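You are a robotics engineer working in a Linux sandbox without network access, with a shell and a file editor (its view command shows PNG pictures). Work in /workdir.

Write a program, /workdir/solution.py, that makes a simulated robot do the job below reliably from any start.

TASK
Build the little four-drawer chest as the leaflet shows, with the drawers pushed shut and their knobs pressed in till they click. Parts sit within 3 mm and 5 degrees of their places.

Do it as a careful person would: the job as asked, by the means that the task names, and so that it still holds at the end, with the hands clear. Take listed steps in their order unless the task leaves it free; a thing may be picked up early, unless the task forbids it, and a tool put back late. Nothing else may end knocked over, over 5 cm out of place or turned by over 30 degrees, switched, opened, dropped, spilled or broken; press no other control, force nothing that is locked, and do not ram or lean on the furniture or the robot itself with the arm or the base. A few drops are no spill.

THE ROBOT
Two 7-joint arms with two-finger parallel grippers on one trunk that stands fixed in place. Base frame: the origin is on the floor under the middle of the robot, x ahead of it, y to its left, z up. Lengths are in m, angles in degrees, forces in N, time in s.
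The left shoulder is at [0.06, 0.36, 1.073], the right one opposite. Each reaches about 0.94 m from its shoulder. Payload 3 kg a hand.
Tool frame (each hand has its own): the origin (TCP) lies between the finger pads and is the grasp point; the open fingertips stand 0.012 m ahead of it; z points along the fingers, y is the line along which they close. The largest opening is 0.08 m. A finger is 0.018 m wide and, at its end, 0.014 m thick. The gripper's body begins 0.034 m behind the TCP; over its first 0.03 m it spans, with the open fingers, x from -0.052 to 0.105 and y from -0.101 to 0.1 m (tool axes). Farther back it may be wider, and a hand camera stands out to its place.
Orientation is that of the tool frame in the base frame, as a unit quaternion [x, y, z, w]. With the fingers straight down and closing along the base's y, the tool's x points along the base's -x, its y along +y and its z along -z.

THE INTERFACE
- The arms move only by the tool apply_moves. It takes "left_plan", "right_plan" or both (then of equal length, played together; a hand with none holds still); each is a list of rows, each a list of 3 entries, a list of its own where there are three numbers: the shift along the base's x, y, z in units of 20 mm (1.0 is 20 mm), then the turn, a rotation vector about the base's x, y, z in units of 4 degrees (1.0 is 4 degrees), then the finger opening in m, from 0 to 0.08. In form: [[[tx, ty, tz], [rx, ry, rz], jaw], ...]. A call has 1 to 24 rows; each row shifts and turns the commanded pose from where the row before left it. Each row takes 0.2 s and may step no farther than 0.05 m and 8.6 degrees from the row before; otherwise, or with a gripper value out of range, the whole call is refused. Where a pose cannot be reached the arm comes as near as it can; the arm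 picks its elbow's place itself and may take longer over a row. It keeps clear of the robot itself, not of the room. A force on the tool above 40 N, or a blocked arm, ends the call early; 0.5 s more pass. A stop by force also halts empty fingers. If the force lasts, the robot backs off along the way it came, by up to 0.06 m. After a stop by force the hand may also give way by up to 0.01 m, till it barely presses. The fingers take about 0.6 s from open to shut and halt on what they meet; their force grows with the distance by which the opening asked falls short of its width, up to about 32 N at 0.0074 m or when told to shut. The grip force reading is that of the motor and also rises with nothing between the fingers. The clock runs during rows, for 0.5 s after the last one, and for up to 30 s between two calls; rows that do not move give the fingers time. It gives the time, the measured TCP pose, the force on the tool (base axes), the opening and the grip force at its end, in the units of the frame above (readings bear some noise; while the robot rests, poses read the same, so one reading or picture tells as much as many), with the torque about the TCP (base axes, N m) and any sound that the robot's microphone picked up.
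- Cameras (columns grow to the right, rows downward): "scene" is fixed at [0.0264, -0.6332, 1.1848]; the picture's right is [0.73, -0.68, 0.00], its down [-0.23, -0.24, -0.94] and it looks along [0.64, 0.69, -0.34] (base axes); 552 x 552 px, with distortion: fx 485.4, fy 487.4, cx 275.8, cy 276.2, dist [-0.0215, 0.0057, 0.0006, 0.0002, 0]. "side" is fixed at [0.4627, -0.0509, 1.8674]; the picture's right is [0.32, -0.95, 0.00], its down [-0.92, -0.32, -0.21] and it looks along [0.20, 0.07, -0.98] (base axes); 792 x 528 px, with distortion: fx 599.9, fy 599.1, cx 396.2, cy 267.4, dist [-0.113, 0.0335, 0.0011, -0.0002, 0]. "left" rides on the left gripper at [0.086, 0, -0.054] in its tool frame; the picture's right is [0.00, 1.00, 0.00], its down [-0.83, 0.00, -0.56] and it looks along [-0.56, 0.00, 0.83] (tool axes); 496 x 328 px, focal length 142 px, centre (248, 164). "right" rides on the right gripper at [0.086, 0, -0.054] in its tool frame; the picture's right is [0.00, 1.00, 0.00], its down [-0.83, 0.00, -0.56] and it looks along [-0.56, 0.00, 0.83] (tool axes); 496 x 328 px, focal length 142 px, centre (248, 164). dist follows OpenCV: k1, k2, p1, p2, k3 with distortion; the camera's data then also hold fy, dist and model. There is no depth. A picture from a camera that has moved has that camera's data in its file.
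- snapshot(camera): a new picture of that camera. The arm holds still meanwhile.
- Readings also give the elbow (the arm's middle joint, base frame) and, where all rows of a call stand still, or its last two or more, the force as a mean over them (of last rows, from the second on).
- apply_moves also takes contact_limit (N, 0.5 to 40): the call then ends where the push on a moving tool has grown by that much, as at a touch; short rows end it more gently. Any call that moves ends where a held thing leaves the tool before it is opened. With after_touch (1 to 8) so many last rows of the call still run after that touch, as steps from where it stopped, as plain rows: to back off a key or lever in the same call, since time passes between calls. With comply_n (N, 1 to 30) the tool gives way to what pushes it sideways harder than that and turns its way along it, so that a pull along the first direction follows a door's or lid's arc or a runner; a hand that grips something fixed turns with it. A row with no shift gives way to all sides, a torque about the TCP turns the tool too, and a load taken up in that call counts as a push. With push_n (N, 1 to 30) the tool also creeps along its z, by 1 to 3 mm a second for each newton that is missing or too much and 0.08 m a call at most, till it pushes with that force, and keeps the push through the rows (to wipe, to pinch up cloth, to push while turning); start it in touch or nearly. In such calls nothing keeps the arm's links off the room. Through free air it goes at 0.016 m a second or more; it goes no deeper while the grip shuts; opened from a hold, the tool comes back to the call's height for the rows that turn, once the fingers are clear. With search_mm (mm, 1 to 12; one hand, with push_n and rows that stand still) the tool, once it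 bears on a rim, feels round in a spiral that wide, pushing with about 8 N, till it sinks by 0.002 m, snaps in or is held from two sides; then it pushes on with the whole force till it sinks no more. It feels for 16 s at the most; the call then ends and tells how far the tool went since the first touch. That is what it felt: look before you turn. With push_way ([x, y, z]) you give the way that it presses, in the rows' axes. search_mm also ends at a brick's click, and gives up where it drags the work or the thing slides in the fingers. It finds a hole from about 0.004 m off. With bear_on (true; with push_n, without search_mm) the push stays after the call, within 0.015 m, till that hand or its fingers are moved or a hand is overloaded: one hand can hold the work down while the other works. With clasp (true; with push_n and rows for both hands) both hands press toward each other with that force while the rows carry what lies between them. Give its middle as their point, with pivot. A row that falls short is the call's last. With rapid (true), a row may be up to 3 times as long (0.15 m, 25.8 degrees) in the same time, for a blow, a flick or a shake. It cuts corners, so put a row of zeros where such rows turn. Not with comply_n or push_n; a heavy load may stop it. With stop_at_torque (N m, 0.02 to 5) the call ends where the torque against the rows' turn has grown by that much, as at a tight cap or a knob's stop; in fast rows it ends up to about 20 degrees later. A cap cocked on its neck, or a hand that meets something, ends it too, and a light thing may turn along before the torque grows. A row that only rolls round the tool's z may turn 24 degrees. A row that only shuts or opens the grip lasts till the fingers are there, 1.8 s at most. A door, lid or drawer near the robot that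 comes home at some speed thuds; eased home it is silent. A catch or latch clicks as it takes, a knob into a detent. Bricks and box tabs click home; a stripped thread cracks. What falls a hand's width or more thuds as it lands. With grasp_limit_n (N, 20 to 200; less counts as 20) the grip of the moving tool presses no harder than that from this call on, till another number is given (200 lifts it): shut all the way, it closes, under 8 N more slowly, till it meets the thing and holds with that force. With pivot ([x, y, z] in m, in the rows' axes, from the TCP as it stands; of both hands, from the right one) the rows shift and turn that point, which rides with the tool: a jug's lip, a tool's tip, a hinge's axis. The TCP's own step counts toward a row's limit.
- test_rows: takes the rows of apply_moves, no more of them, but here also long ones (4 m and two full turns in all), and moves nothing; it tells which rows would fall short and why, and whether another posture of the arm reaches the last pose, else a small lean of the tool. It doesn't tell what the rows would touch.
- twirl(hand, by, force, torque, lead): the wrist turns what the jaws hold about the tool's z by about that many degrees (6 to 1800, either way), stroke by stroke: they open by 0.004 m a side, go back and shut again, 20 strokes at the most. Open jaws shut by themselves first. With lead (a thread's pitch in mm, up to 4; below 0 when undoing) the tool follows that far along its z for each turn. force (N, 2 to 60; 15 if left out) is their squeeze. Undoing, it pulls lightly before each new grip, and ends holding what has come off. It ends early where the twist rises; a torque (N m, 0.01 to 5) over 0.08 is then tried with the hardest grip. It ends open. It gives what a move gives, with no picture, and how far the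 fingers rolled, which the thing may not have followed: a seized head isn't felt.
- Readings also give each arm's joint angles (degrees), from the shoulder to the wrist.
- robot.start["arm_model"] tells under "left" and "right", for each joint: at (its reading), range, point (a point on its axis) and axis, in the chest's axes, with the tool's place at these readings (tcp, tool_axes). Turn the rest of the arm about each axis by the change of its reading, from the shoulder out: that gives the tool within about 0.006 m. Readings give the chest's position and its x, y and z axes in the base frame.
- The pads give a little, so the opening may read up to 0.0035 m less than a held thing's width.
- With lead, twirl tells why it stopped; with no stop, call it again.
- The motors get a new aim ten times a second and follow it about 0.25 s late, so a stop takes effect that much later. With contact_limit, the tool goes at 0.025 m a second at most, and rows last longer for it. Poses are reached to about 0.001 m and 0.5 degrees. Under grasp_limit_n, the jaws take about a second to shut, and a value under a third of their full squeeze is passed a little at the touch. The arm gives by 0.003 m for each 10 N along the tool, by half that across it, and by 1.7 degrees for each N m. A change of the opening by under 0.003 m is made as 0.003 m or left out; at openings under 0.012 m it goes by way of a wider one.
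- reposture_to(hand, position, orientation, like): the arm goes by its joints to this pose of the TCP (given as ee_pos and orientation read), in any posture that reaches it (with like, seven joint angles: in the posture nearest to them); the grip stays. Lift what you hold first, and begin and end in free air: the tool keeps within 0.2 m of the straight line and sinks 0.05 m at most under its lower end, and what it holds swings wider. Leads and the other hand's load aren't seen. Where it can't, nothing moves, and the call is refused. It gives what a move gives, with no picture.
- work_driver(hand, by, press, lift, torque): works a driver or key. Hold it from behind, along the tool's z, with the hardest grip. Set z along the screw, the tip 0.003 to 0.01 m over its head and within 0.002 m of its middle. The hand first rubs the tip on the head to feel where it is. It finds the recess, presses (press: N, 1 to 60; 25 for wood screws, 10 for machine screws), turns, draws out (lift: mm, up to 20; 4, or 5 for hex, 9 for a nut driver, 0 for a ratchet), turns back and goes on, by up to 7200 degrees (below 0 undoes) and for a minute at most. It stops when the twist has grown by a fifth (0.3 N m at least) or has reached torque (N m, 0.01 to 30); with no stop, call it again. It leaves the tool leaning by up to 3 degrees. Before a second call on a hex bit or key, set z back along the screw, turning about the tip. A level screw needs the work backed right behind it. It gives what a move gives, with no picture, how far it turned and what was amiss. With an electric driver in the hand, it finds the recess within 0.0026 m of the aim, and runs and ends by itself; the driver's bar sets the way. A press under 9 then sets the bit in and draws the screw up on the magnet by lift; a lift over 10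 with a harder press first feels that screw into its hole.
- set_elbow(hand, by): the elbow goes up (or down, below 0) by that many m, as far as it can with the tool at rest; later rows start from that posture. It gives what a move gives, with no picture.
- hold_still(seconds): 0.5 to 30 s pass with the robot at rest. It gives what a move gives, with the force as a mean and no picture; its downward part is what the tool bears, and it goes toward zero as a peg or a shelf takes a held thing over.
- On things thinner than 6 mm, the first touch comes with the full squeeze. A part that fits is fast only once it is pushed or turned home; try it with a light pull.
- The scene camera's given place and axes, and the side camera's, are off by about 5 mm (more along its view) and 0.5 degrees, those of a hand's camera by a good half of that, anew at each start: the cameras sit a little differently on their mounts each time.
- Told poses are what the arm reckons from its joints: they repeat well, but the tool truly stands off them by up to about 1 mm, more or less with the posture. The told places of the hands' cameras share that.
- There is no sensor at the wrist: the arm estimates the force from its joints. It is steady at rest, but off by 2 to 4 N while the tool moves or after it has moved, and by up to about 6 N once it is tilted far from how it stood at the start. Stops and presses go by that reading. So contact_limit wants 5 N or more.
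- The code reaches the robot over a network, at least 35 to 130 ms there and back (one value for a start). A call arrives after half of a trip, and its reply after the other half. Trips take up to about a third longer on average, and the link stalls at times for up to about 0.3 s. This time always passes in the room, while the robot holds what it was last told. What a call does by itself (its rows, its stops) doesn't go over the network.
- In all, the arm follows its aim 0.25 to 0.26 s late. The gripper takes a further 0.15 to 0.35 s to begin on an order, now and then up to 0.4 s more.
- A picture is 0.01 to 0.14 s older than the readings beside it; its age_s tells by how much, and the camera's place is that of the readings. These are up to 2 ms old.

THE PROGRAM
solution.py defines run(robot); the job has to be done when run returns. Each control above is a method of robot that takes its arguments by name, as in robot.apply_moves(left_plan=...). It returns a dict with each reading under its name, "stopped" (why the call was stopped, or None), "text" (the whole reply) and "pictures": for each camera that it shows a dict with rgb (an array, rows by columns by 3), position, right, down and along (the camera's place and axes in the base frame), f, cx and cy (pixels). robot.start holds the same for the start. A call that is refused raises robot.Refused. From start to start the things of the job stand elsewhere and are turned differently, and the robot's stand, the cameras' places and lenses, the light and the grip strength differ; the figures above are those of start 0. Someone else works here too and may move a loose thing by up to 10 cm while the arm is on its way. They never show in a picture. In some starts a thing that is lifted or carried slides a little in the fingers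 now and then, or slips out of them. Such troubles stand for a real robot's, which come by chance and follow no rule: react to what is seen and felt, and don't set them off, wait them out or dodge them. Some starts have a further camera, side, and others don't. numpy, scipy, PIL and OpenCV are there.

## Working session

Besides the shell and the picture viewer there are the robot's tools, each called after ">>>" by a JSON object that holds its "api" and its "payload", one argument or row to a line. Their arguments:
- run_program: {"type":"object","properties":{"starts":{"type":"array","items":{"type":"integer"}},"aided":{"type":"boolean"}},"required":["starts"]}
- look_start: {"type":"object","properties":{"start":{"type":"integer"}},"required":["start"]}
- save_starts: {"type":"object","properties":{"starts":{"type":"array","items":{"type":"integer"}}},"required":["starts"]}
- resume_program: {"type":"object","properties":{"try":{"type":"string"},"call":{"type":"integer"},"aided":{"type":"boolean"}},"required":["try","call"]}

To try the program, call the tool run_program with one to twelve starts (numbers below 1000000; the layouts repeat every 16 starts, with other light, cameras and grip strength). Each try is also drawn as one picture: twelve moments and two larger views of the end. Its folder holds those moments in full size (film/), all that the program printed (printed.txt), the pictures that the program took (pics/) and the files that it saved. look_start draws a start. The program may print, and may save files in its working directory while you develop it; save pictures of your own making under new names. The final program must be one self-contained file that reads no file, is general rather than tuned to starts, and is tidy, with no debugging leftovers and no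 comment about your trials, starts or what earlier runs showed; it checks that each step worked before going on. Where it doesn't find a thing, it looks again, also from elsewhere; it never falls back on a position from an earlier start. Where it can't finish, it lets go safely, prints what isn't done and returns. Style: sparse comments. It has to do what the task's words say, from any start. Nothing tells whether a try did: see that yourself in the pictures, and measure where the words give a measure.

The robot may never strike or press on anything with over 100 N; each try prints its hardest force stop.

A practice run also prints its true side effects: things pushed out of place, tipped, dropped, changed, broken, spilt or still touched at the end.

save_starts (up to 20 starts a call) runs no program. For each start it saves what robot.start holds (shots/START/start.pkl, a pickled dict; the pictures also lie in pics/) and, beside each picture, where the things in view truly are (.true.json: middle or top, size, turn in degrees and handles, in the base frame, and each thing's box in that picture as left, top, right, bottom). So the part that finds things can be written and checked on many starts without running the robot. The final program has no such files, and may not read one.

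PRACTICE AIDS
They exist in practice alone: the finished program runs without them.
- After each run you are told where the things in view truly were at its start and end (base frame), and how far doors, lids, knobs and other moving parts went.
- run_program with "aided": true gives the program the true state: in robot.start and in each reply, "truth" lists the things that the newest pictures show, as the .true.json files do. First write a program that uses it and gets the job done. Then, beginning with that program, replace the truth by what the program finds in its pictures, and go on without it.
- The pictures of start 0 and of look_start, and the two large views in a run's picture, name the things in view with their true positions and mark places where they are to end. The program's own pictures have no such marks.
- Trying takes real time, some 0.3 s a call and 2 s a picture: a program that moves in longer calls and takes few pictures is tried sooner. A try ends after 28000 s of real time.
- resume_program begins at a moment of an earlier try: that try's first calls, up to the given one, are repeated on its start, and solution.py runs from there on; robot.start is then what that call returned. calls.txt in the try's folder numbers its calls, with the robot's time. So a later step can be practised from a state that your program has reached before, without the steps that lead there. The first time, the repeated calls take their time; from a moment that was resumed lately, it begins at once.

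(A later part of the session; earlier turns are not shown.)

```bash
cd /workdir && cat src/a_base.py src/b_shapes.py src/c_parts.py
```

```text
"""Builds the four-drawer chest. Parts are found by fitting their edges to the hand cameras' pictures."""
import copy
import functools
import itertools

import cv2
import numpy as np
from scipy import fft, ndimage
from scipy.spatial import cKDTree
from scipy.spatial.transform import Rotation

MM = 0.001
UP = np.array([0.0, 0.0, 1.0])
HANDS = ("left", "right")


# ---------------------------------------------------------------- frames

def frame(p=(0, 0, 0), R=None):
    T = np.eye(4)
    T[:3, 3] = p
    if R is not None:
        T[:3, :3] = R
    return T


def mm(x, y, z):
    return frame(np.array([x, y, z]) * MM)


def turn(axis, degrees):
    return frame(R=Rotation.from_euler(axis, degrees, degrees=True).as_matrix())


def inv(T):
    return frame(-T[:3, :3].T @ T[:3, 3], T[:3, :3].T)


def move(T, points):
    return np.asarray(points) @ T[:3, :3].T + T[:3, 3]


def shifted(T, d):
    return frame(d) @ T


def nudged(T, step):
    """T shifted by step[:3] and turned about its own origin by step[3:], in its parent's axes."""
    return frame(T[:3, 3] + step[:3], Rotation.from_rotvec(step[3:]).as_matrix() @ T[:3, :3])


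def between(A, B):
    return np.r_[B[:3, 3] - A[:3, 3], Rotation.from_matrix(B[:3, :3] @ A[:3, :3].T).as_rotvec()]


def apart(A, B):
    d = between(A, B)
    return np.linalg.norm(d[:3]), np.degrees(np.linalg.norm(d[3:]))


def yaw_of(T):
    return np.degrees(np.arctan2(T[1, 0], T[0, 0]))


def flat(x, y, z, yaw):
    return frame((x, y, z)) @ turn("z", yaw)


def wrap(degrees):
    return (degrees + 180) % 360 - 180


def unit(v):
    return v / np.maximum(np.linalg.norm(v, axis=-1, keepdims=True), 1e-12)


# ---------------------------------------------------------------- shapes

class Shape:
    """Boxes (x0, x1, y0, y1, z0, z1), rods and hole rims (axis, centre, radius[, half length]), bare lines. In mm."""

    def __init__(self, boxes=(), rods=(), holes=(), wires=(), step=2.0):
        self.given = (list(boxes), list(rods), list(holes))
        self.boxes = np.array(boxes, float).reshape(-1, 3, 2) * MM
        self.rods = [(a, np.array(c) * MM, r * MM, h * MM) for a, c, r, h in rods]
        lines = self._box_edges(step * MM)
        for axis, centre, radius, half in self.rods:
            for sign in (-1, 1):
                end = np.eye(3)[axis] * sign
                lines.append(self._ring(axis, centre + end * half, radius, end, 1))
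        for axis, centre, radius in holes:
            centre, side = np.array(centre) * MM, np.eye(3)[axis]
            out = -side if self.holds(centre[None] + side * 2e-4)[0] else side
            lines.append(self._ring(axis, centre, radius * MM, out, 0))
        for a, b in np.array(wires) * MM:
            lines.append((np.linspace(a, b, 8), np.tile(unit(b - a), (8, 1)), np.zeros((8, 3))))
        self.points, self.tangents, self.outward = (np.vstack([l[i] for l in lines]) for i in range(3))
        self.line = np.concatenate([np.full(len(l[0]), i) for i, l in enumerate(lines)])
        self.low, self.high = self.points.min(0), self.points.max(0)
        halves = [(c, np.where(np.arange(3) == a, h, r)) for a, c, r, h in self.rods]
        self.solids = np.vstack([self.boxes] + [np.c_[c - h, c + h][None] for c, h in halves])
        self.middle, self.radius = (self.low + self.high) / 2, np.linalg.norm(self.high - self.low) / 2

    @staticmethod
    def _ring(axis, centre, radius, end, bulge):
        a = np.linspace(0, 2 * np.pi, 24, endpoint=False)[:, None]
        u, v = np.eye(3)[(axis + 1) % 3], np.eye(3)[(axis + 2) % 3]
        radial = np.cos(a) * u + np.sin(a) * v
        return centre + radius * radial, np.cos(a) * v - np.sin(a) * u, end + bulge * radial

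    def _box_edges(self, step):
        spans = {}
        for box, axis in itertools.product(self.boxes, range(3)):
            for a, b in itertools.product(box[(axis + 1) % 3], box[(axis + 2) % 3]):
                spans.setdefault((axis, round(a, 6), round(b, 6)), []).extend(box[axis])
        lines = []
        for (axis, a, b), ends in spans.items():
            t, u, v = np.eye(3)[[axis, (axis + 1) % 3, (axis + 2) % 3]]
            count = max(1, int(round((max(ends) - min(ends)) / step)))
            along = min(ends) + (np.arange(count) + 0.503) / count * (max(ends) - min(ends))
            points = along[:, None] * t + a * u + b * v
            corners = np.array([u + v, u - v, v - u, -u - v])
            filled = np.array([self.holds(points + 5e-5 * c) for c in corners]).T
            keep = filled.sum(1) % 2 == 1
            if keep.any():
                lines.append((points[keep], np.tile(t, (keep.sum(), 1)), -(filled @ corners)[keep]))
        return lines

    def holds(self, points):
        p = points[:, None]
        return ((p > self.boxes[..., 0]) & (p < self.boxes[..., 1])).all(2).any(1)

    def near(self, points, margin):
        p = points[((points > self.low - margin) & (points < self.high + margin)).all(1)][:, None]
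        return ((p > self.solids[..., 0] - margin) & (p < self.solids[..., 1] + margin)).all(2).any()

    def outline(self, eye):
        """Edge samples as seen from eye: the fixed ones and the rods' two sides."""
        parts = [(self.points, self.tangents, self.outward, self.line)]
        for i, (axis, centre, radius, half) in enumerate(self.rods):
            t = np.eye(3)[axis]
            across = (eye - centre) * (1 - t)
            lean = min(radius / np.linalg.norm(across), 1.0)
            along = np.linspace(-half, half, max(3, int(2 * half / MM)))[1:-1, None] * t
            for sign in (-1, 1):
                out = lean * unit(across) + sign * np.sqrt(1 - lean ** 2) * np.cross(t, unit(across))
                parts.append((centre + radius * out + along, np.tile(t, (len(along), 1)),
                              np.tile(out, (len(along), 1)), np.full(len(along), 900 + 2 * i + (sign > 0))))
        return [np.concatenate(column) for column in zip(*parts)]

    def hides(self, eye, points):
        hidden = boxes_hide(self.boxes, eye, points)
        for axis, centre, radius, half in self.rods:
            side = np.arange(3) != axis
            o, d = eye - centre, points - eye + 1e-12
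            a, b = (d[:, side] ** 2).sum(1), d[:, side] @ o[side]
            root = np.sqrt(np.maximum(b * b - a * (o[side] @ o[side] - radius ** 2), 0))
            caps = (np.array([[-half], [half]]) - o[axis]) / d[:, axis]
            near, far = np.maximum((-b - root) / a, caps.min(0)), np.minimum((root - b) / a, caps.max(0))
            hidden |= (near < far) & (near < 1) & (far > 0)
        return hidden


def boxes_hide(boxes, eye, points):
    t = (boxes[None] - eye[:, None]) / (points - eye + 1e-12)[:, None, :, None]
    near, far = np.minimum(t[..., 0], t[..., 1]).max(2), np.maximum(t[..., 0], t[..., 1]).min(2)
    return ((near < far) & (near < 1) & (far > 0)).any(1)


def touch(a, A, b, B, margin=0.0):
    """Whether shape a at pose A comes within margin of shape b at pose B."""
    X = inv(A) @ B
    middle = move(X, b.middle)
    if np.linalg.norm(middle - np.clip(middle, a.low, a.high)) > b.radius + 2 * abs(margin):
        return False
    return a.near(move(X, b.points), margin) or b.near(move(inv(X), a.points), margin)


def mirrored(boxes):
    return [(-b[1], -b[0]) + tuple(b[2:]) for b in boxes]


def joined(members):
    """One shape of several, each given with its place in mm."""
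    boxes, rods, holes = [], [], []
    for shape, place in members:
        boxes += [np.add(box, np.repeat(place, 2)) for box in shape.given[0]]
        rods += [(rod[0], np.add(rod[1], place), *rod[2:]) for rod in shape.given[1]]
        holes += [(hole[0], np.add(hole[1], place), hole[2]) for hole in shape.given[2]]
    return Shape(boxes, rods, holes)

# Parts in their own axes: x to the right as seen from the chest's front, y to the back, z up from the foot.
PITCH = 67.3
SLOT_WALLS = [(6.25, PITCH - 6.25, -50.25, 56.25, 14, 22), (PITCH + 6.25, 92, -50.25, 56.25, 14, 22)]
PLINTH = Shape([(-92, 92, -72, 72, 0, 14), (-92, 92, -72, -50.25, 14, 22), (-92, 92, 56.25, 72, 14, 22),
                (-6.25, 6.25, 43.25, 56.25, 14, 22)] + SLOT_WALLS + mirrored(SLOT_WALLS))
SIDE_BOXES = [(-6, 6, -53, 41, 0, 104), (-6, 1, 41, 47.6, 0, 104), (-6, 6, 47.6, 53, 0, 104), (6, 12, -50, 40, 54, 59)]
LEFT_SIDE = Shape(SIDE_BOXES, holes=[(2, (0, -3, 104), 4.25)])
RIGHT_SIDE = Shape(mirrored(SIDE_BOXES), holes=[(2, (0, -3, 104), 4.25)])
MIDDLE = Shape([(-6, 6, -46.5, 46.5, 0, 104), (-12, 12, -43.5, 46.5, 54, 59)])
BACK = Shape([(-65.5, 65.5, -3, 3, 0, 95.5)])
DOWEL = Shape(rods=[(2, (0, 0, 15), 4, 15)])
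TOP = Shape([(-86, 86, -60, 60, 0, 14)], rods=[(0, (0, 0, 31), 7, 39)],
            holes=[(2, (-PITCH, 0, 14), 4.25), (2, (PITCH, 0, 14), 4.25)])
DRAWER_WALL = [(22.5, 27, -37.5, 46.5, 0, 43.5)]
DRAWER = Shape([(-27, 27, -46.5, -37.5, 0, 43.5), (-22.5, 22.5, 42, 46.5, 0, 40.5), (-22.5, 22.5, -37.5, 42, 0, 4)]
               + DRAWER_WALL + mirrored(DRAWER_WALL), holes=[(1, (0, -46.5, 22), 3)])
KNOB = Shape(rods=[(1, (0, -6.7, 0), 9, 6), (1, (0, 2.3, 0), 5, 3), (1, (0, 9, 0), 3, 3.7)])

RAILS = [(x + a, x + b, -123, -44, 9, 35) for x in (-99, -34, 31.5) for a, b in ((-12, -6.5), (6.5, 12))]
RACK = Shape([(-144, 145, -155, 155, 0, 9), (94, 130, 30, 130, 9, 21), (98, 103, -115, -25, 9, 35.5),
              (109.6, 114.6, -115, -25, 9, 35.5)] + RAILS, step=4)
BOARD = Shape([(-138, 138, -123.5, 123.5, 0, 9)], step=4)
BENCH = Shape([(-25, 600, -650, 650, -40, 0)], step=8)
COLUMNS = (-109.5, -36.5, 36.5, 109.5)
```

```bash
cd /workdir && cat src/d_vision.py src/d_visionb.py
```

```text
# ---------------------------------------------------------------- vision

MOUNT = frame((0.086, 0, -0.054), np.array([[0, 1, 0], [-0.8269, 0, -0.5624], [-0.5624, 0, 0.8269]]).T)
BODY_ROW = 268
FINGER_LINES = [((10.6, 2, 7.9), (10.6, 13, 7.9)), ((10.6, 8, -3.7), (10.6, 8, 5.9)),
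                ((10.6, 13.1, -3.7), (10.6, 13.4, 5.9)), ((10.8, 16.6, -9.7), (11.7, 23.5, -22.2)),
                ((7.6, 8, -5.7), (-5.4, 8, -5.7)), ((-8.4, 3, -5.7), (-8.4, 8, -5.7))]


class Thing:
    """A part and its pose: in the base frame, or in the tool frame of the hand that holds it."""

    def __init__(self, name, shape, pose=None, hand=None):
        self.name, self.shape, self.pose, self.hand = name, shape, pose, hand
        self.match, self.count = 0.0, 0


class Eye:
    """A hand's camera; its mount is refined from what it sees."""

    def __init__(self, hand):
        self.hand, self.pose = hand, MOUNT.copy()


class View:
    def __init__(self, picture, eye, jaw, other_tool=None):
        self.eye, self.jaw = eye, jaw
        self.rgb = np.asarray(picture["rgb"], np.float32)
        self.rgb = self.rgb * (100 / max(self.rgb[:BODY_ROW].mean(), 20)) ** 0.5
        axes = np.array([picture[k] for k in ("right", "down", "along")]).T
        self.tool = frame(picture["position"], Rotation.from_matrix(axes).as_matrix()) @ inv(MOUNT)
        self.tools = {hand: self.tool if hand == eye.hand else other_tool for hand in HANDS}
        self.f, self.centre = picture["f"], np.array([picture["cx"], picture["cy"]]) - 0.5
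        j = jaw / 2 / MM
        finger = [(-10.5, 10.5, j, j + 16, -12, 13), (-12, 12, j + 2, j + 29, -60, -9)]
        self.fingers = np.array(finger + [(a, b, -d, -c, e, f) for a, b, c, d, e, f in finger]).reshape(-1, 3, 2) * MM

    @property
    def camera(self):
        return self.tool @ self.eye.pose

    def edge_map(self):
        return cv2.GaussianBlur(edge_map(self.rgb), (0, 0), 0.7)

    def parent(self, thing):
        return self.tools[thing.hand] if thing.hand else np.eye(4)

    def placed(self, thing):
        return self.parent(thing) @ thing.pose

    def project(self, points):
        c = move(inv(self.camera), points)
        return c[..., :2] / np.maximum(c[..., 2:], 1e-3) * self.f + self.centre

    def onto_level(self, pixels, z):
        pixels = np.atleast_2d(pixels)
        rays = np.c_[(pixels - self.centre) / self.f, np.ones(len(pixels))] @ self.camera[:3, :3].T
        origin = self.camera[:3, 3]
        return origin + rays * (z - origin[2]) / np.minimum(rays[:, 2:], -1e-3)

    def sees(self, points, things=(), border=4):
        u, v = self.project(points).T
        seen = (u > border) & (u < self.rgb.shape[1] - 1 - border) & (v > border) & (v < BODY_ROW)
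        origin = self.camera[:3, 3]
        seen[seen] = ~boxes_hide(self.fingers, self.eye.pose[:3, 3], move(inv(self.tool), points[seen]))
        for thing in things:
            if thing.pose is None or not seen.any():
                continue
            back = inv(self.placed(thing))
            eye, local = move(back, origin), move(back, points[seen])
            bounds = np.c_[thing.shape.low, thing.shape.high][None]
            hidden = boxes_hide(bounds, eye, local)
            if hidden.any():
                hidden[hidden] = thing.shape.hides(eye, local[hidden])
                seen[seen] = ~hidden
        return seen

    def sample(self, pixels, image=None):
        pixels = pixels.astype(np.float32)
        return cv2.remap(self.rgb if image is None else image, pixels[..., 0], pixels[..., 1], cv2.INTER_CUBIC,
                         borderMode=cv2.BORDER_REPLICATE)

    def edges(self, thing, scene=(), crowd=2.0):
        """The visible edge samples of a thing: own points, pixels, pixel normals, line numbers and axes (3: none)."""
        T = self.placed(thing)
        points, tangents, outward, line = thing.shape.outline(move(inv(T), self.camera[:3, 3]))
        keep = self.sees(move(T, points + 1e-4 * outward), [thing] + [s for s in scene if s is not thing])
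        points, tangents, line = points[keep], tangents[keep], line[keep]
        pixels = self.project(move(T, points))
        step = self.project(move(T, points + MM * tangents)) - pixels
        normals = unit(step)[:, ::-1] * [1, -1]
        keep = np.linalg.norm(step, axis=1) > 0.1
        if crowd and len(pixels) > 1:
            i, j = cKDTree(pixels).query_pairs(crowd + 1.5, output_type="ndarray").T
            gap = np.abs(((pixels[i] - pixels[j]) * normals[i]).sum(1))
            clash = (line[i] != line[j]) & (gap < crowd) & (np.abs((normals[i] * normals[j]).sum(1)) > 0.9)
            keep[i[clash]] = keep[j[clash]] = False
        way = np.where(np.abs(tangents).max(1) > 0.999, np.abs(tangents).argmax(1), 3)
        return points[keep], pixels[keep], normals[keep], line[keep], way[keep]

    def find_edges(self, pixels, normals, line, reach):
        """For each sample, the offset along its normal to the likeliest picture edge, and that edge's strength."""
        offsets = np.arange(-np.ceil(reach) - 1.5, np.ceil(reach) + 1.6, 0.5)
        grid = pixels[:, None] + offsets[None, :, None] * normals[:, None]
        along = normals[:, None, ::-1] * [1, -1]
        profile = sum(self.sample(grid + s * along) for s in (-1, 0, 1)) / 3
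        slope = (profile[:, 2:] - profile[:, :-2]) / (0.5 + profile.mean((1, 2), keepdims=True) / 200)
        total, count = slope.copy(), np.ones(len(slope))
        for k in (1, 2):
            same = (line[k:] == line[:-k]) & (np.linalg.norm(pixels[k:] - pixels[:-k], axis=1) < 7)
            for here, there in ((slice(k, None), slice(None, -k)), (slice(None, -k), slice(k, None))):
                total[here] += slope[there] * same[:, None, None]
                count[here] += same
        size = np.linalg.norm(total, axis=2) / count[:, None]
        before, peak, after = size[:, :-2], size[:, 1:-1], size[:, 2:]
        offsets = offsets[2:-2]
        merit = np.where((peak > before) & (peak >= after), peak ** 0.7 * np.exp(-(offsets / reach) ** 2), 0)
        rows, best = np.arange(len(size)), merit.argmax(1)
        a, b, c = before[rows, best], peak[rows, best], after[rows, best]
        offset = offsets[best] + np.clip(0.25 * (c - a) / np.maximum(2 * b - a - c, 1e-6), -0.25, 0.25)
        return offset, np.where(merit[rows, best] > 0, b, 0)


def edge_map(image):
    """Edges as vectors: their length is the strength, up to 1, their angle twice that of the gradient."""
    soft = cv2.GaussianBlur(image, (0, 0), 0.6)
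    gx, gy = (cv2.Sobel(soft, -1, dx, 1 - dx, scale=1 / 8) for dx in (1, 0))
    size = np.sqrt((gx * gx + gy * gy).sum(2)) + 1e-6
    scale = size * (size + 7 + soft.mean(2) / 14)
    return np.dstack([(gx * gx - gy * gy).sum(2), 2 * (gx * gy).sum(2)]) / scale[..., None]


def doubled(normals):
    return np.c_[normals[:, 0] ** 2 - normals[:, 1] ** 2, 2 * normals[:, 0] * normals[:, 1]]


def sigmas(x, y, z, rx, ry, rz):
    return np.r_[np.array([x, y, z]) * MM, np.radians([rx, ry, rz])]


ON_BENCH = sigmas(20, 20, 0, 0, 0, 10)


def fit(views, free, scene=(), reaches=(5, 3, 2, 1.5, 1.2), fixed=()):
    """Refines the poses of the things and eyes in free ({item: sigmas of its first guess}) from the views' edges."""
    items = list(free)
    things = [t for t in items if isinstance(t, Thing)] + list(fixed)
    scene = list(dict.fromkeys(things + list(scene)))
    first = [item.pose.copy() for item in items]
    spread = np.concatenate([free[item] for item in items])
    prior = 1 / np.maximum(spread, 1e-8) ** 2
    for reach in reaches:
        found = []
        for view, thing in itertools.product(views, things):
            points, pixels, normals, line, way = view.edges(thing, scene)
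            if len(points):
                offset, strength = view.find_edges(pixels, normals, line, reach)
                spacing = np.linalg.norm(np.gradient(pixels, axis=0), axis=1) if len(pixels) > 1 else 1
                weight = np.clip((strength - 3) / 15, 0, 1) * np.clip(spacing / 3, 0.1, 1)
                found.append((view, thing, points, pixels + offset[:, None] * normals, normals, weight, strength, way))
        for scale in (reach * 0.6, reach * 0.4, reach * 0.3):
            H = np.diag(prior)
            g = prior * np.concatenate([between(T, item.pose) for T, item in zip(first, items)])
            for view, thing, points, target, normals, weight, *_ in found:
                error, blocks = edge_errors(view, thing, points, target, normals)
                J = np.hstack([blocks.get(item, np.zeros((len(error), 6))) for item in items])
                w = weight / (1 + (error / scale) ** 2) ** 2 / 0.7 ** 2
                H += J.T @ (J * w[:, None])
                g += J.T @ (w * error)
            for item, step in zip(items, np.linalg.solve(H, -g).reshape(-1, 6)):
                item.pose = nudged(item.pose, step)
    for thing in things:
        grade(thing, [f for f in found if f[1] is thing])
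    return np.sqrt(np.diag(np.linalg.inv(H))).reshape(-1, 6)


def grade(thing, found):
    """Sets a thing's match: the share of its edges that show, with most weight on the way they show least in."""
    thing.match, thing.count = 0.0, sum(len(f[2]) for f in found)
    if found:
        hits = np.concatenate([(np.abs(edge_errors(*f[:5])[0]) < 0.7) & (f[6] > 6) for f in found])
        ways = np.concatenate([f[7] for f in found])
        shares = [hits[ways == way].mean() for way in range(4) if (ways == way).mean() > 0.15]
        thing.match = float(hits.mean() + min(shares)) / 2


def edge_errors(view, thing, points, target, normals):
    T, camera = view.placed(thing), view.camera
    world = move(T, points)
    c = move(inv(camera), world)
    ray = c[:, :2] / c[:, 2:]
    error = ((ray * view.f + view.centre - target) * normals).sum(1)
    slope = (np.c_[normals, -(normals * ray).sum(1)] * view.f / c[:, 2:]) @ camera[:3, :3].T
    R, Q = view.parent(thing)[:3, :3], view.tool[:3, :3]
    return error, {thing: np.c_[slope @ R, np.cross(world - T[:3, 3], slope) @ R],
                   view.eye: -np.c_[slope @ Q, np.cross(world - camera[:3, 3], slope) @ Q]}


def guesses(views, thing, spread, scene=(), count=3, tries=3000):
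    """The few distinct poses within spread of the thing's own whose edges fall best on those of the views."""
    steps = np.random.default_rng(0).uniform(-1, 1, (tries, 6)) * spread
    steps[0] = 0
    turns, score = Rotation.from_rotvec(steps[:, 3:]).as_matrix() @ thing.pose[:3, :3], np.zeros(tries)
    for view in views:
        points, _, normals, *_ = view.edges(thing, scene, crowd=0)
        if len(points):
            some = slice(None, None, len(points) // 150 + 1)
            placed = points[some] @ turns.transpose(0, 2, 1) + (thing.pose[:3, 3] + steps[:, :3])[:, None]
            found = view.sample(view.project(move(view.parent(thing), placed)), view.edge_map)
            score += (found * doubled(normals[some])).sum((1, 2)) * some.step
    size, best = thing.shape.radius, []
    while len(best) < count and score.max() > -np.inf:
        best.append(steps[score.argmax()])
        score[np.linalg.norm((steps - best[-1]) * [1, 1, 1, size, size, size], axis=1) < 3 * MM] = -np.inf
    return [nudged(thing.pose, step) for step in best]


def best_fit(views, thing, poses, spread, scene=(), reaches=(3, 2, 1.2)):
    """Fits the thing from each of the poses and keeps the outcome that matches best."""
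    outcomes = []
    for thing.pose in poses:
        fit(views, {thing: spread}, scene, reaches)
        outcomes.append((thing.match, thing.count, thing.pose))
    thing.match, thing.count, thing.pose = max(outcomes, key=lambda o: o[0] * o[1] / (o[1] + 10))
    return thing.match


def locate(views, thing, spread, scene=(), count=3):
    return best_fit(views, thing, guesses(views, thing, spread, scene, count), spread / 2, scene)


def calibrate_on_fingers(view):
    """Sets the camera's place on its hand from where the fingertips show in the picture."""
    wires = [np.add(line, (0, view.jaw / 2 / MM, 0)) * (1, side, 1) for line in FINGER_LINES for side in (-1, 1)]
    fingers, bare = Thing("fingers", Shape(wires=wires), np.eye(4), view.eye.hand), copy.copy(view)
    bare.fingers = view.fingers[:0]
    starts = guesses([bare], fingers, sigmas(9, 9, 9, 0, 0, 0), tries=8000)
    if best_fit([bare], fingers, starts, sigmas(3, 3, 3, 0, 0, 0)) > 0.4:
        view.eye.pose = inv(fingers.pose) @ view.eye.pose
    return fingers.match


# ---------------------------------------------------------------- searching the bench

class Chart:
    """Views laid onto level planes over a stretch (x0, x1, y0, y1) of a frame."""

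    def __init__(self, views, origin, stretch, cell=2 * MM, scene=()):
        self.views, self.origin, self.cell, self.scene = views, origin, cell, scene
        self.corner = np.array([stretch[0], stretch[2]])
        self.size = (int((stretch[1] - stretch[0]) / cell) // 4 * 4, int((stretch[3] - stretch[2]) / cell) // 4 * 4)
        self.layers = {}

    def points(self, cells, z):
        cells = np.reshape(cells, (-1, 2))
        return move(self.origin, np.c_[self.corner + cells * self.cell, np.full(len(cells), z)])

    def laid(self, view, z, image=None):
        """The view's picture on the plane, and per cell a weight that grows with its sharpness."""
        c = move(inv(view.camera), self.points([(0, 1), (1, 0), (0, 0)], z))
        lens = np.array([[view.f, 0, view.centre[0]], [0, view.f, view.centre[1]], [0, 0, 1]])
        picture = cv2.warpPerspective(view.rgb if image is None else image, lens @ (c - [c[2], c[2], 0 * c[2]]).T,
                                      self.size[::-1], flags=cv2.INTER_LINEAR | cv2.WARP_INVERSE_MAP)
        coarse = np.mgrid[1.5:self.size[0]:4, 1.5:self.size[1]:4].transpose(1, 2, 0)
        points = self.points(coarse, z)
        ray = view.camera[:3, 3] - points
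        weight = view.sees(points, self.scene, 8) * (np.maximum(ray[:, 2], 0) / (ray ** 2).sum(1)) ** 3
        return picture, cv2.resize(weight.reshape(coarse.shape[:2]).astype(np.float32), self.size[::-1])

    def blend(self, z, feature, floor=10.0):
        total = count = 0
        for view in self.views:
            picture, weight = self.laid(view, z)
            total, count = total + feature(picture) * weight[..., None], count + weight[..., None]
        return total / (count + floor)

    def spectrum(self, z):
        level = int(round(z / (2 * MM)))
        if level not in self.layers:
            edges = cv2.GaussianBlur(self.blend(level * 2 * MM, edge_map), (0, 0), 0.7)
            self.layers[level] = fft.fft2(-edges[..., 0] + 1j * edges[..., 1], self.padded)
        return self.layers[level]

    @property
    def padded(self):
        return tuple(fft.next_fast_len(n + 60) for n in self.size)

    def scan(self, shape, rest, yaws, count):
        """The best places (score, pose) for a shape that lies as rest tells, by its upper edges."""
        eye = move(inv(rest), UP * 10)
        points, tangents, outward, _ = shape.outline(eye)
        keep = ~shape.hides(eye, points + 2e-4 * outward) & (np.abs(tangents @ rest[2, :3]) < 0.5)
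        keep &= outward @ rest[2, :3] > -0.1
        points, normals = move(rest, points[keep]), tangents[keep] @ rest[:2, :3].T
        bins = np.round((points[:, 2] - points[:, 2].max()) / (7 * MM))
        groups = [bins == b for b in np.unique(bins) if (bins == b).mean() > 0.12]
        spots, angles = points[:, 0] + 1j * points[:, 1], -(normals[:, 0] + 1j * normals[:, 1]) ** 2
        best, best_yaw = np.full(self.size, -1.0), np.zeros(self.size)
        for yaw in yaws:
            spin, product = np.exp(1j * np.radians(yaw)), 0
            for group in groups:
                cells, stamp = spots[group] * spin / self.cell, np.zeros(self.padded, np.complex64)
                np.add.at(stamp, (np.round(cells.real).astype(int), np.round(cells.imag).astype(int)),
                          angles[group] * spin ** 2)
                product = product + self.spectrum(np.median(points[group, 2])) * fft.fft2(stamp).conj()
            score = fft.ifft2(product).real[:self.size[0], :self.size[1]] / sum(g.sum() for g in groups)
            best_yaw[score > best] = yaw
            best = np.maximum(best, score)
        return [(best[i, j], frame(self.points((i, j), 0)[0], self.origin[:3, :3]) @ turn("z", best_yaw[i, j]) @ rest)
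                for i, j in peaks(best, 9, count)]


def peaks(score, width, count):
    cells = np.argwhere((score == ndimage.maximum_filter(score, width)) & (score > 0))
    return cells[np.argsort(-score[tuple(cells.T)])[:count]]


def greenness(rgb):
    r, g, b = np.log(cv2.GaussianBlur(rgb, (0, 0), 0.8) + 5).transpose(2, 0, 1)
    signs = [(2 * g - r - b - 0.1) / 0.12, (g - r + 0.04) / 0.06, (g - b) / 0.04, (g - 3.6) / 0.3]
    return np.clip(np.min(signs, 0), 0, 1)[..., None]


def find_mat(views, z):
    """The frame at the middle of the mat's front edge, x pointing into the bench; None if no mat shows."""
    chart = Chart(views, np.eye(4), (-0.1, 1.3, -1.1, 1.1), 5 * MM)
    green = ndimage.binary_opening(chart.blend(z, greenness, 0.3)[..., 0] > 0.5)
    labels, _ = ndimage.label(ndimage.binary_dilation(green, iterations=5))
    sizes = np.bincount(labels[green], minlength=1)
    if sizes.max() * chart.cell ** 2 < 0.01:
        return None
    points = chart.points(np.argwhere(green & (labels == sizes.argmax())), z)
    bearing, options = np.degrees(np.arctan2(*points.mean(0)[1::-1])), []
    for yaw in bearing + np.arange(-40, 40.1, 0.5):
        x, y, _ = move(turn("z", -yaw), points).T
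        front = np.percentile(x, 0.3)
        middle = np.percentile(y, [1, 99]).mean()
        options.append((np.exp((front - np.maximum(x, front)) / 0.02).sum(), turn("z", yaw) @ frame((front, middle, z))))
    return max(options, key=lambda o: o[0])[1]


def bench_height(views, mat):
    """The level at which the views agree best on the mat's outline."""
    chart = Chart(views, mat, (-0.2, 0.5, -0.4, 0.4), 4 * MM)
    outlines = [greenness(view.rgb)[..., 0] for view in views]
    levels, scores = np.arange(-0.15, 0.15, 4 * MM), []
    for z in levels:
        laid = [chart.laid(view, z, outline) for view, outline in zip(views, outlines)]
        maps = np.array([(g - cv2.GaussianBlur(g, (0, 0), 2)) * (w > 1) for g, w in laid])
        scores.append((maps.sum(0) ** 2).sum() / ((maps ** 2).sum() + 1e-6))
    return mat[2, 3] + levels[np.argmax(scores)]
```

```bash
cd /workdir && cat src/e_kin.py src/f_arm.py src/g_world.py; cat build.py devlib.py e8.py u9.py u6.py
```

```text
# ---------------------------------------------------------------- kinematics

class Chain:
    """An arm's joints, from the robot's own arm model."""

    def __init__(self, model, chest):
        self.points = move(chest, np.array(model["point"]))
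        self.axes = unit(np.array(model["axis"])) @ chest[:3, :3].T
        self.zero = np.radians(model["at"])
        self.limits = np.radians(model["range"])
        self.tool = chest @ frame(model["tcp"], Rotation.from_matrix(np.array(model["tool_axes"]).T).as_matrix())
        self.shoulder = self.points[1]
        self.cross = np.array([np.cross(np.eye(3), a) for a in self.axes])

    def forward(self, q):
        """For postures (n, 7) in radians: the tool's axes and place, and each joint's point and axis."""
        R, p = np.tile(np.eye(3), (len(q), 1, 1)), np.zeros((len(q), 3))
        points, axes = [], []
        for point, axis, K, a in zip(self.points, self.axes, self.cross, (q - self.zero).T[..., None, None]):
            points.append(R @ point + p)
            axes.append(R @ axis)
            R = R @ (np.eye(3) + np.sin(a) * K + (1 - np.cos(a)) * (K @ K))
            p = points[-1] - R @ point
        return R @ self.tool[:3, :3], R @ self.tool[:3, 3] + p, np.stack(points, 1), np.stack(axes, 1)

    def solve(self, T, q, rounds=30):
        """Postures near q (n, 7) that reach T, and which of them do."""
        for _ in range(rounds):
            R, p, points, axes = self.forward(q)
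            error = np.c_[T[:3, 3] - p, 0.3 * Rotation.from_matrix(T[:3, :3] @ R.transpose(0, 2, 1)).as_rotvec()]
            size = np.linalg.norm(error, axis=1)
            if size.max() < 3e-4:
                break
            J = np.concatenate([np.cross(axes, p[:, None] - points), 0.3 * axes], 2)
            error *= np.minimum(1, 0.12 / (size + 1e-9))[:, None]
            step = J @ np.linalg.solve(J.transpose(0, 2, 1) @ J + 2e-4 * np.eye(6), error[..., None])
            q = np.clip(q + step[..., 0], *self.limits.T)
        return q, size < 1e-3

    def margin(self, q):
        """Degrees left to the nearest joint limit or to the stretched elbow."""
        return np.degrees(np.minimum(np.minimum(q - self.limits[:, 0], self.limits[:, 1] - q).min(1),
                                     q[:, 3] - np.radians(27)))


# ---------------------------------------------------------------- arms

OPEN = 0.08
DOWN = np.diag([-1.0, 1.0, -1.0, 1.0])


class Trouble(Exception):
    pass


def tool_at(p, heading, tilt=0, flip=False):
    """Fingers down, leaning by tilt toward heading; the camera is behind them, or ahead if flipped."""
    return frame(p) @ turn("z", heading) @ turn("y", -tilt) @ turn("z", 180 * flip) @ DOWN


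def raised(T, dz):
    return shifted(T, UP * dz)


def at_height(T, z):
    return raised(T, z - T[2, 3])


class Arm:
    def __init__(self, robot, hand, state):
        self.robot, self.hand, self.state = robot, hand, state
        chest = frame(state["chest position"], np.array(state["chest axes"]).T)
        self.chain = Chain(state["arm_model"][hand], chest)
        self.eye = Eye(hand)
        self.jaw = OPEN
        self.other = None

    def reading(self, name):
        return np.array(self.state[f"{self.hand}_{name}"])

    @property
    def pose(self):
        return frame(self.reading("ee_pos"), Rotation.from_quat(self.reading("orientation")).as_matrix())

    @property
    def force(self):
        return self.reading("wrist_force")

    @property
    def width(self):
        return float(self.reading("gripper_width"))

    @property
    def joints(self):
        return np.radians(self.reading("joint angles"))

    def call(self, control, **arguments):
        reply = getattr(self.robot, control)(**arguments)
        self.state.update(reply)
        return reply

    def row(self, step):
        return [[float(v) / 0.02 for v in step[:3]], [float(v) / 4 for v in np.degrees(step[3:])], float(self.jaw)]

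    def play(self, steps, **options):
        for i in range(0, len(steps), 24):
            reply = self.call("apply_moves", **{self.hand + "_plan": [self.row(s) for s in steps[i:i + 24]]}, **options)
            if reply["stopped"]:
                break
        return reply

    def steps(self, poses, pace, start=None):
        """Eased steps through the poses, each at most pace long."""
        steps, here = [], self.pose if start is None else start
        for T in poses:
            d = between(here, T)
            size = max(np.linalg.norm(d[:3]) / pace, np.degrees(np.linalg.norm(d[3:])) / 8)
            share = np.ones(max(1, int(np.ceil(size))))
            if len(share) > 1:
                share = np.r_[0.35, share[1:], 0.65, 0.25]
            steps += [d * s for s in share / share.sum()]
            here = T
        return steps

    def go(self, *poses, pace=0.04, jaw=None, **options):
        if jaw is not None:
            self.jaw = jaw
        return self.play(self.steps(poses, pace), **options)

    def shift(self, d, rows=1, **options):
        return self.play([np.r_[np.asarray(d) / rows, 0, 0, 0]] * rows, **options)

    def rest(self, rows=2, **options):
        return self.play([np.zeros(6)] * rows, **options)

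    def settle(self, T, within=0.5 * MM, tries=4):
        for _ in range(tries):
            off, angle = apart(self.pose, T)
            if off < within and angle < 0.3:
                break
            self.play([between(self.pose, T) * 0.8, np.zeros(6)] if off < 0.01 and angle < 5 else self.steps([T], 0.02))

    def grip(self, jaw, **options):
        self.jaw = jaw
        self.rest(1, **options)
        return self.width

    def look(self):
        picture = self.robot.snapshot(camera=self.hand)["pictures"][self.hand]
        return View(picture, self.eye, self.width, self.other.pose)

    def can_follow(self, *poses):
        chain = (self.pose,) + poses
        rows = [self.row(between(A, B)) for A, B in zip(chain, poses)]
        return "fall short" not in self.robot.test_rows(**{self.hand + "_plan": rows})["text"]

    def reposture(self, T, like):
        return self.call("reposture_to", hand=self.hand, position=T[:3, 3].tolist(),
                         orientation=Rotation.from_matrix(T[:3, :3]).as_quat().tolist(), like=np.degrees(like).tolist())


def make_arms(robot):
    state = dict(robot.start)
    left, right = (Arm(robot, hand, state) for hand in HANDS)
    left.other, right.other = right, left
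    return left, right



# ---------------------------------------------------------------- the bench and what is on it

FACING = turn("z", -90)
LYING = 0.55


class Part(Thing):
    """A part of the chest; seat is its place on the plinth in mm, home its place on the rack or board."""

    def __init__(self, name, shape, seat=None, holder=None, home=None):
        super().__init__(name, shape)
        self.seat, self.holder, self.home, self.fitted = seat, holder, home, False


class World:
    def __init__(self):
        self.bench, self.leaflet = Thing("bench", BENCH), Thing("leaflet", BENCH)
        self.rack, self.board = rack, board = Thing("rack", RACK), Thing("board", BOARD)
        self.chest = Part("plinth", PLINTH)
        self.panels = [Part("left side panel", LEFT_SIDE, (-PITCH, 3, 14), rack, mm(-99, -82, 9)),
                       Part("right side panel", RIGHT_SIDE, (PITCH, 3, 14), rack, mm(31.5, -82, 9)),
                       Part("middle panel", MIDDLE, (0, -3.5, 14), rack, mm(-34, -85, 9)),
                       Part("back panel", BACK, (0, 47.3, 22), rack, mm(106.3, -70, 9) @ turn("z", 90))]
        self.dowels = [Part("dowel", DOWEL) for _ in range(2)]
        self.top = Part("top", TOP, (0, 0, 118))
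        self.drawers = [Part("drawer", DRAWER, None, board, mm(x, 47, 9)) for x in COLUMNS]
        self.knobs = [Part("knob", KNOB, None, board, mm(x, -79, 18)) for x in COLUMNS]
        self.parts = [self.chest, *self.panels, *self.dowels, self.top, *self.drawers, *self.knobs]

    @property
    def level(self):
        return self.bench.pose[2, 3]

    @property
    def scene(self):
        """Everything with a known pose that can hide something."""
        return [t for t in [self.rack, self.board] + self.parts if t.pose is not None]

    def obstacles(self, *but):
        return [t for t in self.scene + [self.bench, self.leaflet] if t.pose is not None and not t.hand and t not in but]

    def ground(self, point):
        """The height of the flat surface under a point."""
        for plate in (self.rack, self.board):
            p = move(inv(plate.pose), point)
            if (np.abs(p[:2]) < plate.shape.high[:2]).all():
                return plate.pose[2, 3] + 9 * MM
        return self.level

    def stood(self, pose, shape):
        """The pose raised or lowered till the shape rests on the surface under its middle."""
        return raised(pose, self.ground(move(pose, shape.middle)) - move(pose, shape.points)[:, 2].min())

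    def vacant(self, part, pose, margin=-2.5 * MM):
        return not any(touch(part.shape, pose, t.shape, t.pose, margin) for t in self.obstacles(part, self.leaflet))

    def chart(self, views, scene=()):
        return Chart(views, self.bench.pose, (-0.04, 0.42, -0.56, 0.56), scene=scene)

    def choose(self, views, thing, poses, spread=ON_BENCH, enough=LYING):
        """Gives the thing the best matching of the poses, or none."""
        outcomes = [(0.0, None)]
        for pose in poses:
            thing.pose = pose
            nearest = sorted(views, key=lambda v: np.linalg.norm(v.camera[:3, 3] - pose[:3, 3]))[:4]
            fit(nearest, {thing: spread}, self.scene, (3, 2, 1.2))
            outcomes.append((thing.match * thing.count / (thing.count + 15), thing.pose))
        thing.match, thing.pose = max(outcomes, key=lambda o: o[0])
        if thing.match < enough:
            thing.pose = None
        return thing.pose is not None

    def find_fixtures(self, views):
        chart, yaws = self.chart(views), np.arange(-110, -69, 2.5)
        back = self.panels[3]
        by_back = [T @ inv(back.home) for _, T in chart.scan(BACK, mm(0, 0, 9), yaws + 90, 2)]
        for plate, more in ((self.rack, by_back), (self.board, [])):
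            poses = [T for _, T in chart.scan(plate.shape, np.eye(4), yaws, 4)] + more
            if not self.choose(views, plate, poses, sigmas(20, 20, 5, 0, 0, 10), 0.45):
                return False
        self.set_level((self.rack.pose[2, 3] + self.board.pose[2, 3]) / 2)
        return True

    def set_level(self, z):
        self.bench.pose = at_height(self.bench.pose, z)
        for thing in self.scene:
            thing.pose = self.stood(thing.pose, thing.shape) if thing in self.parts else at_height(thing.pose, z)

    def find_leaflet(self, views):
        """The leaflet as steps that lean back from its white foot."""
        chart = Chart(views, self.bench.pose, (0.28, 0.46, -0.56, 0.56), 4 * MM, self.scene)
        light = chart.blend(0, lambda picture: picture.min(2, keepdims=True), 0.1)[..., 0]
        cells = chart.corner + np.argwhere(ndimage.binary_opening(light > 1.45 * np.median(light[:8]) + 25)) * chart.cell
        boxes = []
        for y in np.arange(-0.56, 0.56, 0.04):
            xs = cells[(cells[:, 1] >= y) & (cells[:, 1] < y + 0.04), 0]
            if len(xs) > 10:
                boxes += [(xs.min() + 0.3 * z, 0.6, y, y + 0.04, z, z + 0.06) for z in np.arange(0, 0.3, 0.06)]
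        if boxes:
            self.leaflet.shape, self.leaflet.pose = Shape(np.array(boxes) / MM, step=10), self.bench.pose

    def find_by_edges(self, views, part):
        chart, poses = self.chart(views), []
        for lift in (0, 9):
            for _, T in chart.scan(part.shape, mm(0, 0, lift), np.arange(0, 180, 3), 12):
                if abs(self.ground(T[:3, 3]) - T[2, 3]) < 2 * MM and self.vacant(part, T, -5 * MM):
                    poses.append((_, T))
        poses = [T @ turn("z", a) for _, T in sorted(poses, key=lambda p: -p[0])[:4] for a in (0, 180)]
        return self.choose(views, part, poses)

    def find_dowel(self, views, dowel):
        disc = cv2.getStructuringElement(cv2.MORPH_ELLIPSE, (9, 9))

        def streak(picture):
            red = picture[..., 0]
            return np.clip(cv2.morphologyEx(red, cv2.MORPH_TOPHAT, disc) / (red + 20), 0, 0.3)[..., None]

        chart = self.chart(views, [t for t in self.scene if t in self.parts])
        score = cv2.GaussianBlur(np.minimum(*(chart.blend(z, streak) for z in (0.016, 0.027))), (0, 0), 1)
        poses = [self.stood(frame(p), DOWEL) for p in chart.points(peaks(score, 7, 40), 0)]
        return self.choose(views, dowel, [T for T in poses if self.vacant(dowel, T, 0)][:6], sigmas(9, 9, 0, 0, 0, 0), 0.45)

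    def take_stock(self, views, eyes):
        """Finds the parts, then refines them together with the cameras. Returns those not found."""
        stored = [part for part in self.parts if part.holder]
        for part in stored:
            part.pose = part.holder.pose @ part.home
        for part in stored:
            self.choose(views, part, [part.pose], sigmas(2, 2, 0, 0, 0, 1), 0.4)
        for part in (self.chest, self.top):
            self.find_by_edges(views, part)
        for lift in (2, 0):
            free = {thing: sigmas(2, 2, lift, 0, 0, 1) for thing in self.scene}
            fit(views, free | {eye: sigmas(1, 1, 1, 0.3, 0.3, 0.3) for eye in eyes}, reaches=(2, 1.2))
            sunk = [p.pose[2, 3] - self.stood(p.pose, p.shape)[2, 3] for p in self.scene if p in self.parts]
            self.set_level((self.rack.pose[2, 3] + self.board.pose[2, 3]) / 2 + np.median(sunk))
        for dowel in self.dowels:
            self.find_dowel(views, dowel)
        self.find_leaflet(views)
        return [part for part in self.parts if part.pose is None]
import glob,sys
if len(sys.argv)>1:
    s=''.join(open(f).read() for f in sorted(glob.glob('/workdir/src/[a-z]_*.py')))+open('/workdir/devlib.py').read()+'\n'+open(sys.argv[1]).read()
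else:
    s=''.join(open(f).read() for f in sorted(glob.glob('/workdir/src/[a-z]_*.py')))
compile(s,'solution.py','exec')
open('/workdir/solution.py','w').write(s)

import pickle
np.set_printoptions(suppress=True,linewidth=200)
def show(T):
    return '%s r%s'%(np.round(T[:3,3]*1000,1),np.round(Rotation.from_matrix(T[:3,:3]).as_euler('xyz',degrees=True),1))
def truth_things(truth):
    out=[]
    for t in [t for t in truth if 'foot_top_z' in t]:
        x,y,z=t['centre']; T=flat(x,y,t['foot_top_z'][0],t['yaw']); n=t['name']
        m={'chest plinth':(PLINTH,mm(0,0,0)),'left side panel':(LEFT_SIDE,mm(-3,0,0)),'right side panel':(RIGHT_SIDE,mm(3,0,0)),'middle panel':(MIDDLE,mm(0,0,0)),'back panel':(BACK,mm(0,0,0)),'dowel':(DOWEL,mm(0,0,0)),'chest top':(TOP,mm(0,0,0)),'small drawer':(DRAWER,mm(0,0,0)),'drawer knob':(KNOB,mm(0,0,10))}
        if n in m: out.append(Thing(n,m[n][0],T@m[n][1]))
    return out
def tr(arm,name):
    return [(t['centre'],t['yaw'],t['tilt']) for t in arm.state['truth'] if t['name']==name]
def say(arm,tag,r=None):
    extra='' if r is None else ' | '.join(l for l in r['text'].split('\n') if not l.startswith(('left_','right_','chest','time_s','left joints','right joints')))
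    print(tag,show(arm.pose),'F',arm.force,'M',arm.reading('torque'),'w',arm.width,extra)
_call=Arm.call
def _traced(self,control,**a):
    r=_call(self,control,**a)
    extra=' | '.join(l for l in r['text'].split('\n') if not l.startswith(('left_','right_','chest','time_s','left joints','right joints','stops so far')))
    opts={k:v for k,v in a.items() if not k.endswith('_plan') and k not in('like','orientation','position')}
    n=len(a.get(self.hand+'_plan',[]))
    with open('trace.txt','a') as f: f.write('%.1f %s %s n%d %s %s F%s w%.4f %s\n'%(r['time_s'],self.hand[0],control[:5],n,opts or '',show(self.pose),self.force,self.width,extra[:200]))
    return r
Arm.call=_traced
_LOG=[]
_View=View.__init__
def _logged(self,picture,eye,jaw,other_tool=None):
    _View(self,picture,eye,jaw,other_tool)
    d={k:(np.asarray(v,np.uint8) if k=='rgb' else v) for k,v in picture.items()}
    with open('views.pkl','ab') as f: pickle.dump((eye.hand,d,jaw,other_tool,eye.pose),f)
View.__init__=_logged
SURVEY=[(0.14,0.27,0.21,0,0),(0.17,0.20,0.21,-70,0),(0.17,0.30,0.21,70,0),(0.22,0.25,0.21,0,20),
 (0.13,0.03,0.21,0,0),(0.2,0.0,0.19,-50,15),(0.2,-0.02,0.19,50,15),
 (0.17,-0.2,0.17,0,0),(0.2,-0.19,0.17,70,0),(0.23,-0.3,0.17,0,15),(0.2,-0.34,0.17,-70,0)]
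def run(robot):
    L,R=arms=make_arms(robot)
    views=[View(robot.start['pictures'][a.hand],a.eye,a.width,a.other.pose) for a in arms]
    for v in views: calibrate_on_fingers(v)
    mat=find_mat(views,0.78)
    home=lambda a: tool_at((0.42,0.46*np.sign(a.chain.shoulder[1]),1.08),0)
    def visit(T):
        for a in sorted(arms,key=lambda a:np.linalg.norm(a.chain.shoulder-T[:3,3])):
            if np.linalg.norm(a.other.pose[:2,3]-T[:2,3])<0.42: a.other.go(home(a.other))
            if a.can_follow(T):
                a.go(T,pace=0.048); a.rest(1); views.append(a.look()); print(a.hand,a.reading('joint angles'),file=open('trace.txt','a')); return
        print('cannot',show(T))
    for x,y in((0.0,-0.1),(0.13,0.1)): visit(at_height(mat@tool_at((x,y,0),0),1.03))
    z=bench_height(views,mat); mat=find_mat(views,z); print(show(mat))
    for x,y,z,h,t in SURVEY: visit(mat@tool_at((x,y,z),h,t))
    pickle.dump((robot.start['truth'],robot.snapshot(camera='scene')['truth']),open('truth.pkl','wb'))
from u6 import *
ims=[]
for run in sys.argv[1:]:
    views,eyes,mat,th=load(run); t0=time.time()
    W=World(); W.bench.pose=mat; V=views[4:15]
    print(run,W.find_fixtures(V),round(W.rack.match,2),round(W.board.match,2),round(W.level,4),end=' ')
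    miss=W.take_stock(V,eyes.values()); print('miss',[m.name for m in miss],'level %.4f'%W.level,'%.1fs'%(time.time()-t0))
    o=[]
    for p in W.parts:
        if p.pose is None: continue
        t=min([t for t in th if t.shape is p.shape],key=lambda t:apart(t.pose,p.pose)[0]); d,a=apart(t.pose,p.pose)
        o.append('%s %.2f %.1f/%.0f'%(p.name[:4],p.match,d*1000,a if p.shape is not DOWEL else 0))
    print('  ',' | '.join(o))
    print('   leaflet',W.leaflet.pose is not None and np.round(W.leaflet.shape.boxes[::5][:,:2,0]*1000).astype(int).tolist())
from lib import *
import time,sys
def load(run):
    views,eyes=loadviews(run)
    for v in views[:2]: calibrate_on_fingers(v)
    mat=find_mat(views[:4],0.78); z=bench_height(views[:4],mat); mat=find_mat(views[:4],z)
    tr={(t['name'],tuple(t['centre'])):t for T in pickle.load(open(run+'/truth.pkl','rb')) for t in T}
    return views,eyes,mat,truth_things(tr.values())
if __name__=='__main__':
  ims=[]
  for s in (1,6,15):
    views,eyes,mat,th=load(f'runs/020_start{s}')
    ch=Chart(views[4:],mat,(-0.04,0.42,-0.55,0.55))
    im=ch.blend(0.749-mat[2,3],lambda p:p); ims.append(np.ascontiguousarray(np.clip(255*(im/255)**0.7,0,255).astype(np.uint8)[::-1,::-1,::-1]))
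    e=np.linalg.norm(ch.blend(0.762-mat[2,3],edge_map),axis=2); ims.append(cv2.cvtColor((e*300).clip(0,255).astype(np.uint8)[::-1,::-1].copy(),8))
    for name,sh,z,n in(('plinth',PLINTH,0,2),('top',TOP,9,2),('side',LEFT_SIDE,9,5),('back',BACK,9,2),('drawer',DRAWER,9,6),('rack',RACK,0,2),('board',BOARD,0,2)):
        t=time.time(); r=ch.scan(sh,mm(0,0,z),np.arange(0,180,3),n)
        print(s,name,'%.1fs'%(time.time()-t),*['%.2f (%.3f %.3f %d)'%(c,T[0,3],T[1,3],yaw_of(T)) for c,T in r])
  mont(ims,'v/a.png',2,1.7)
```

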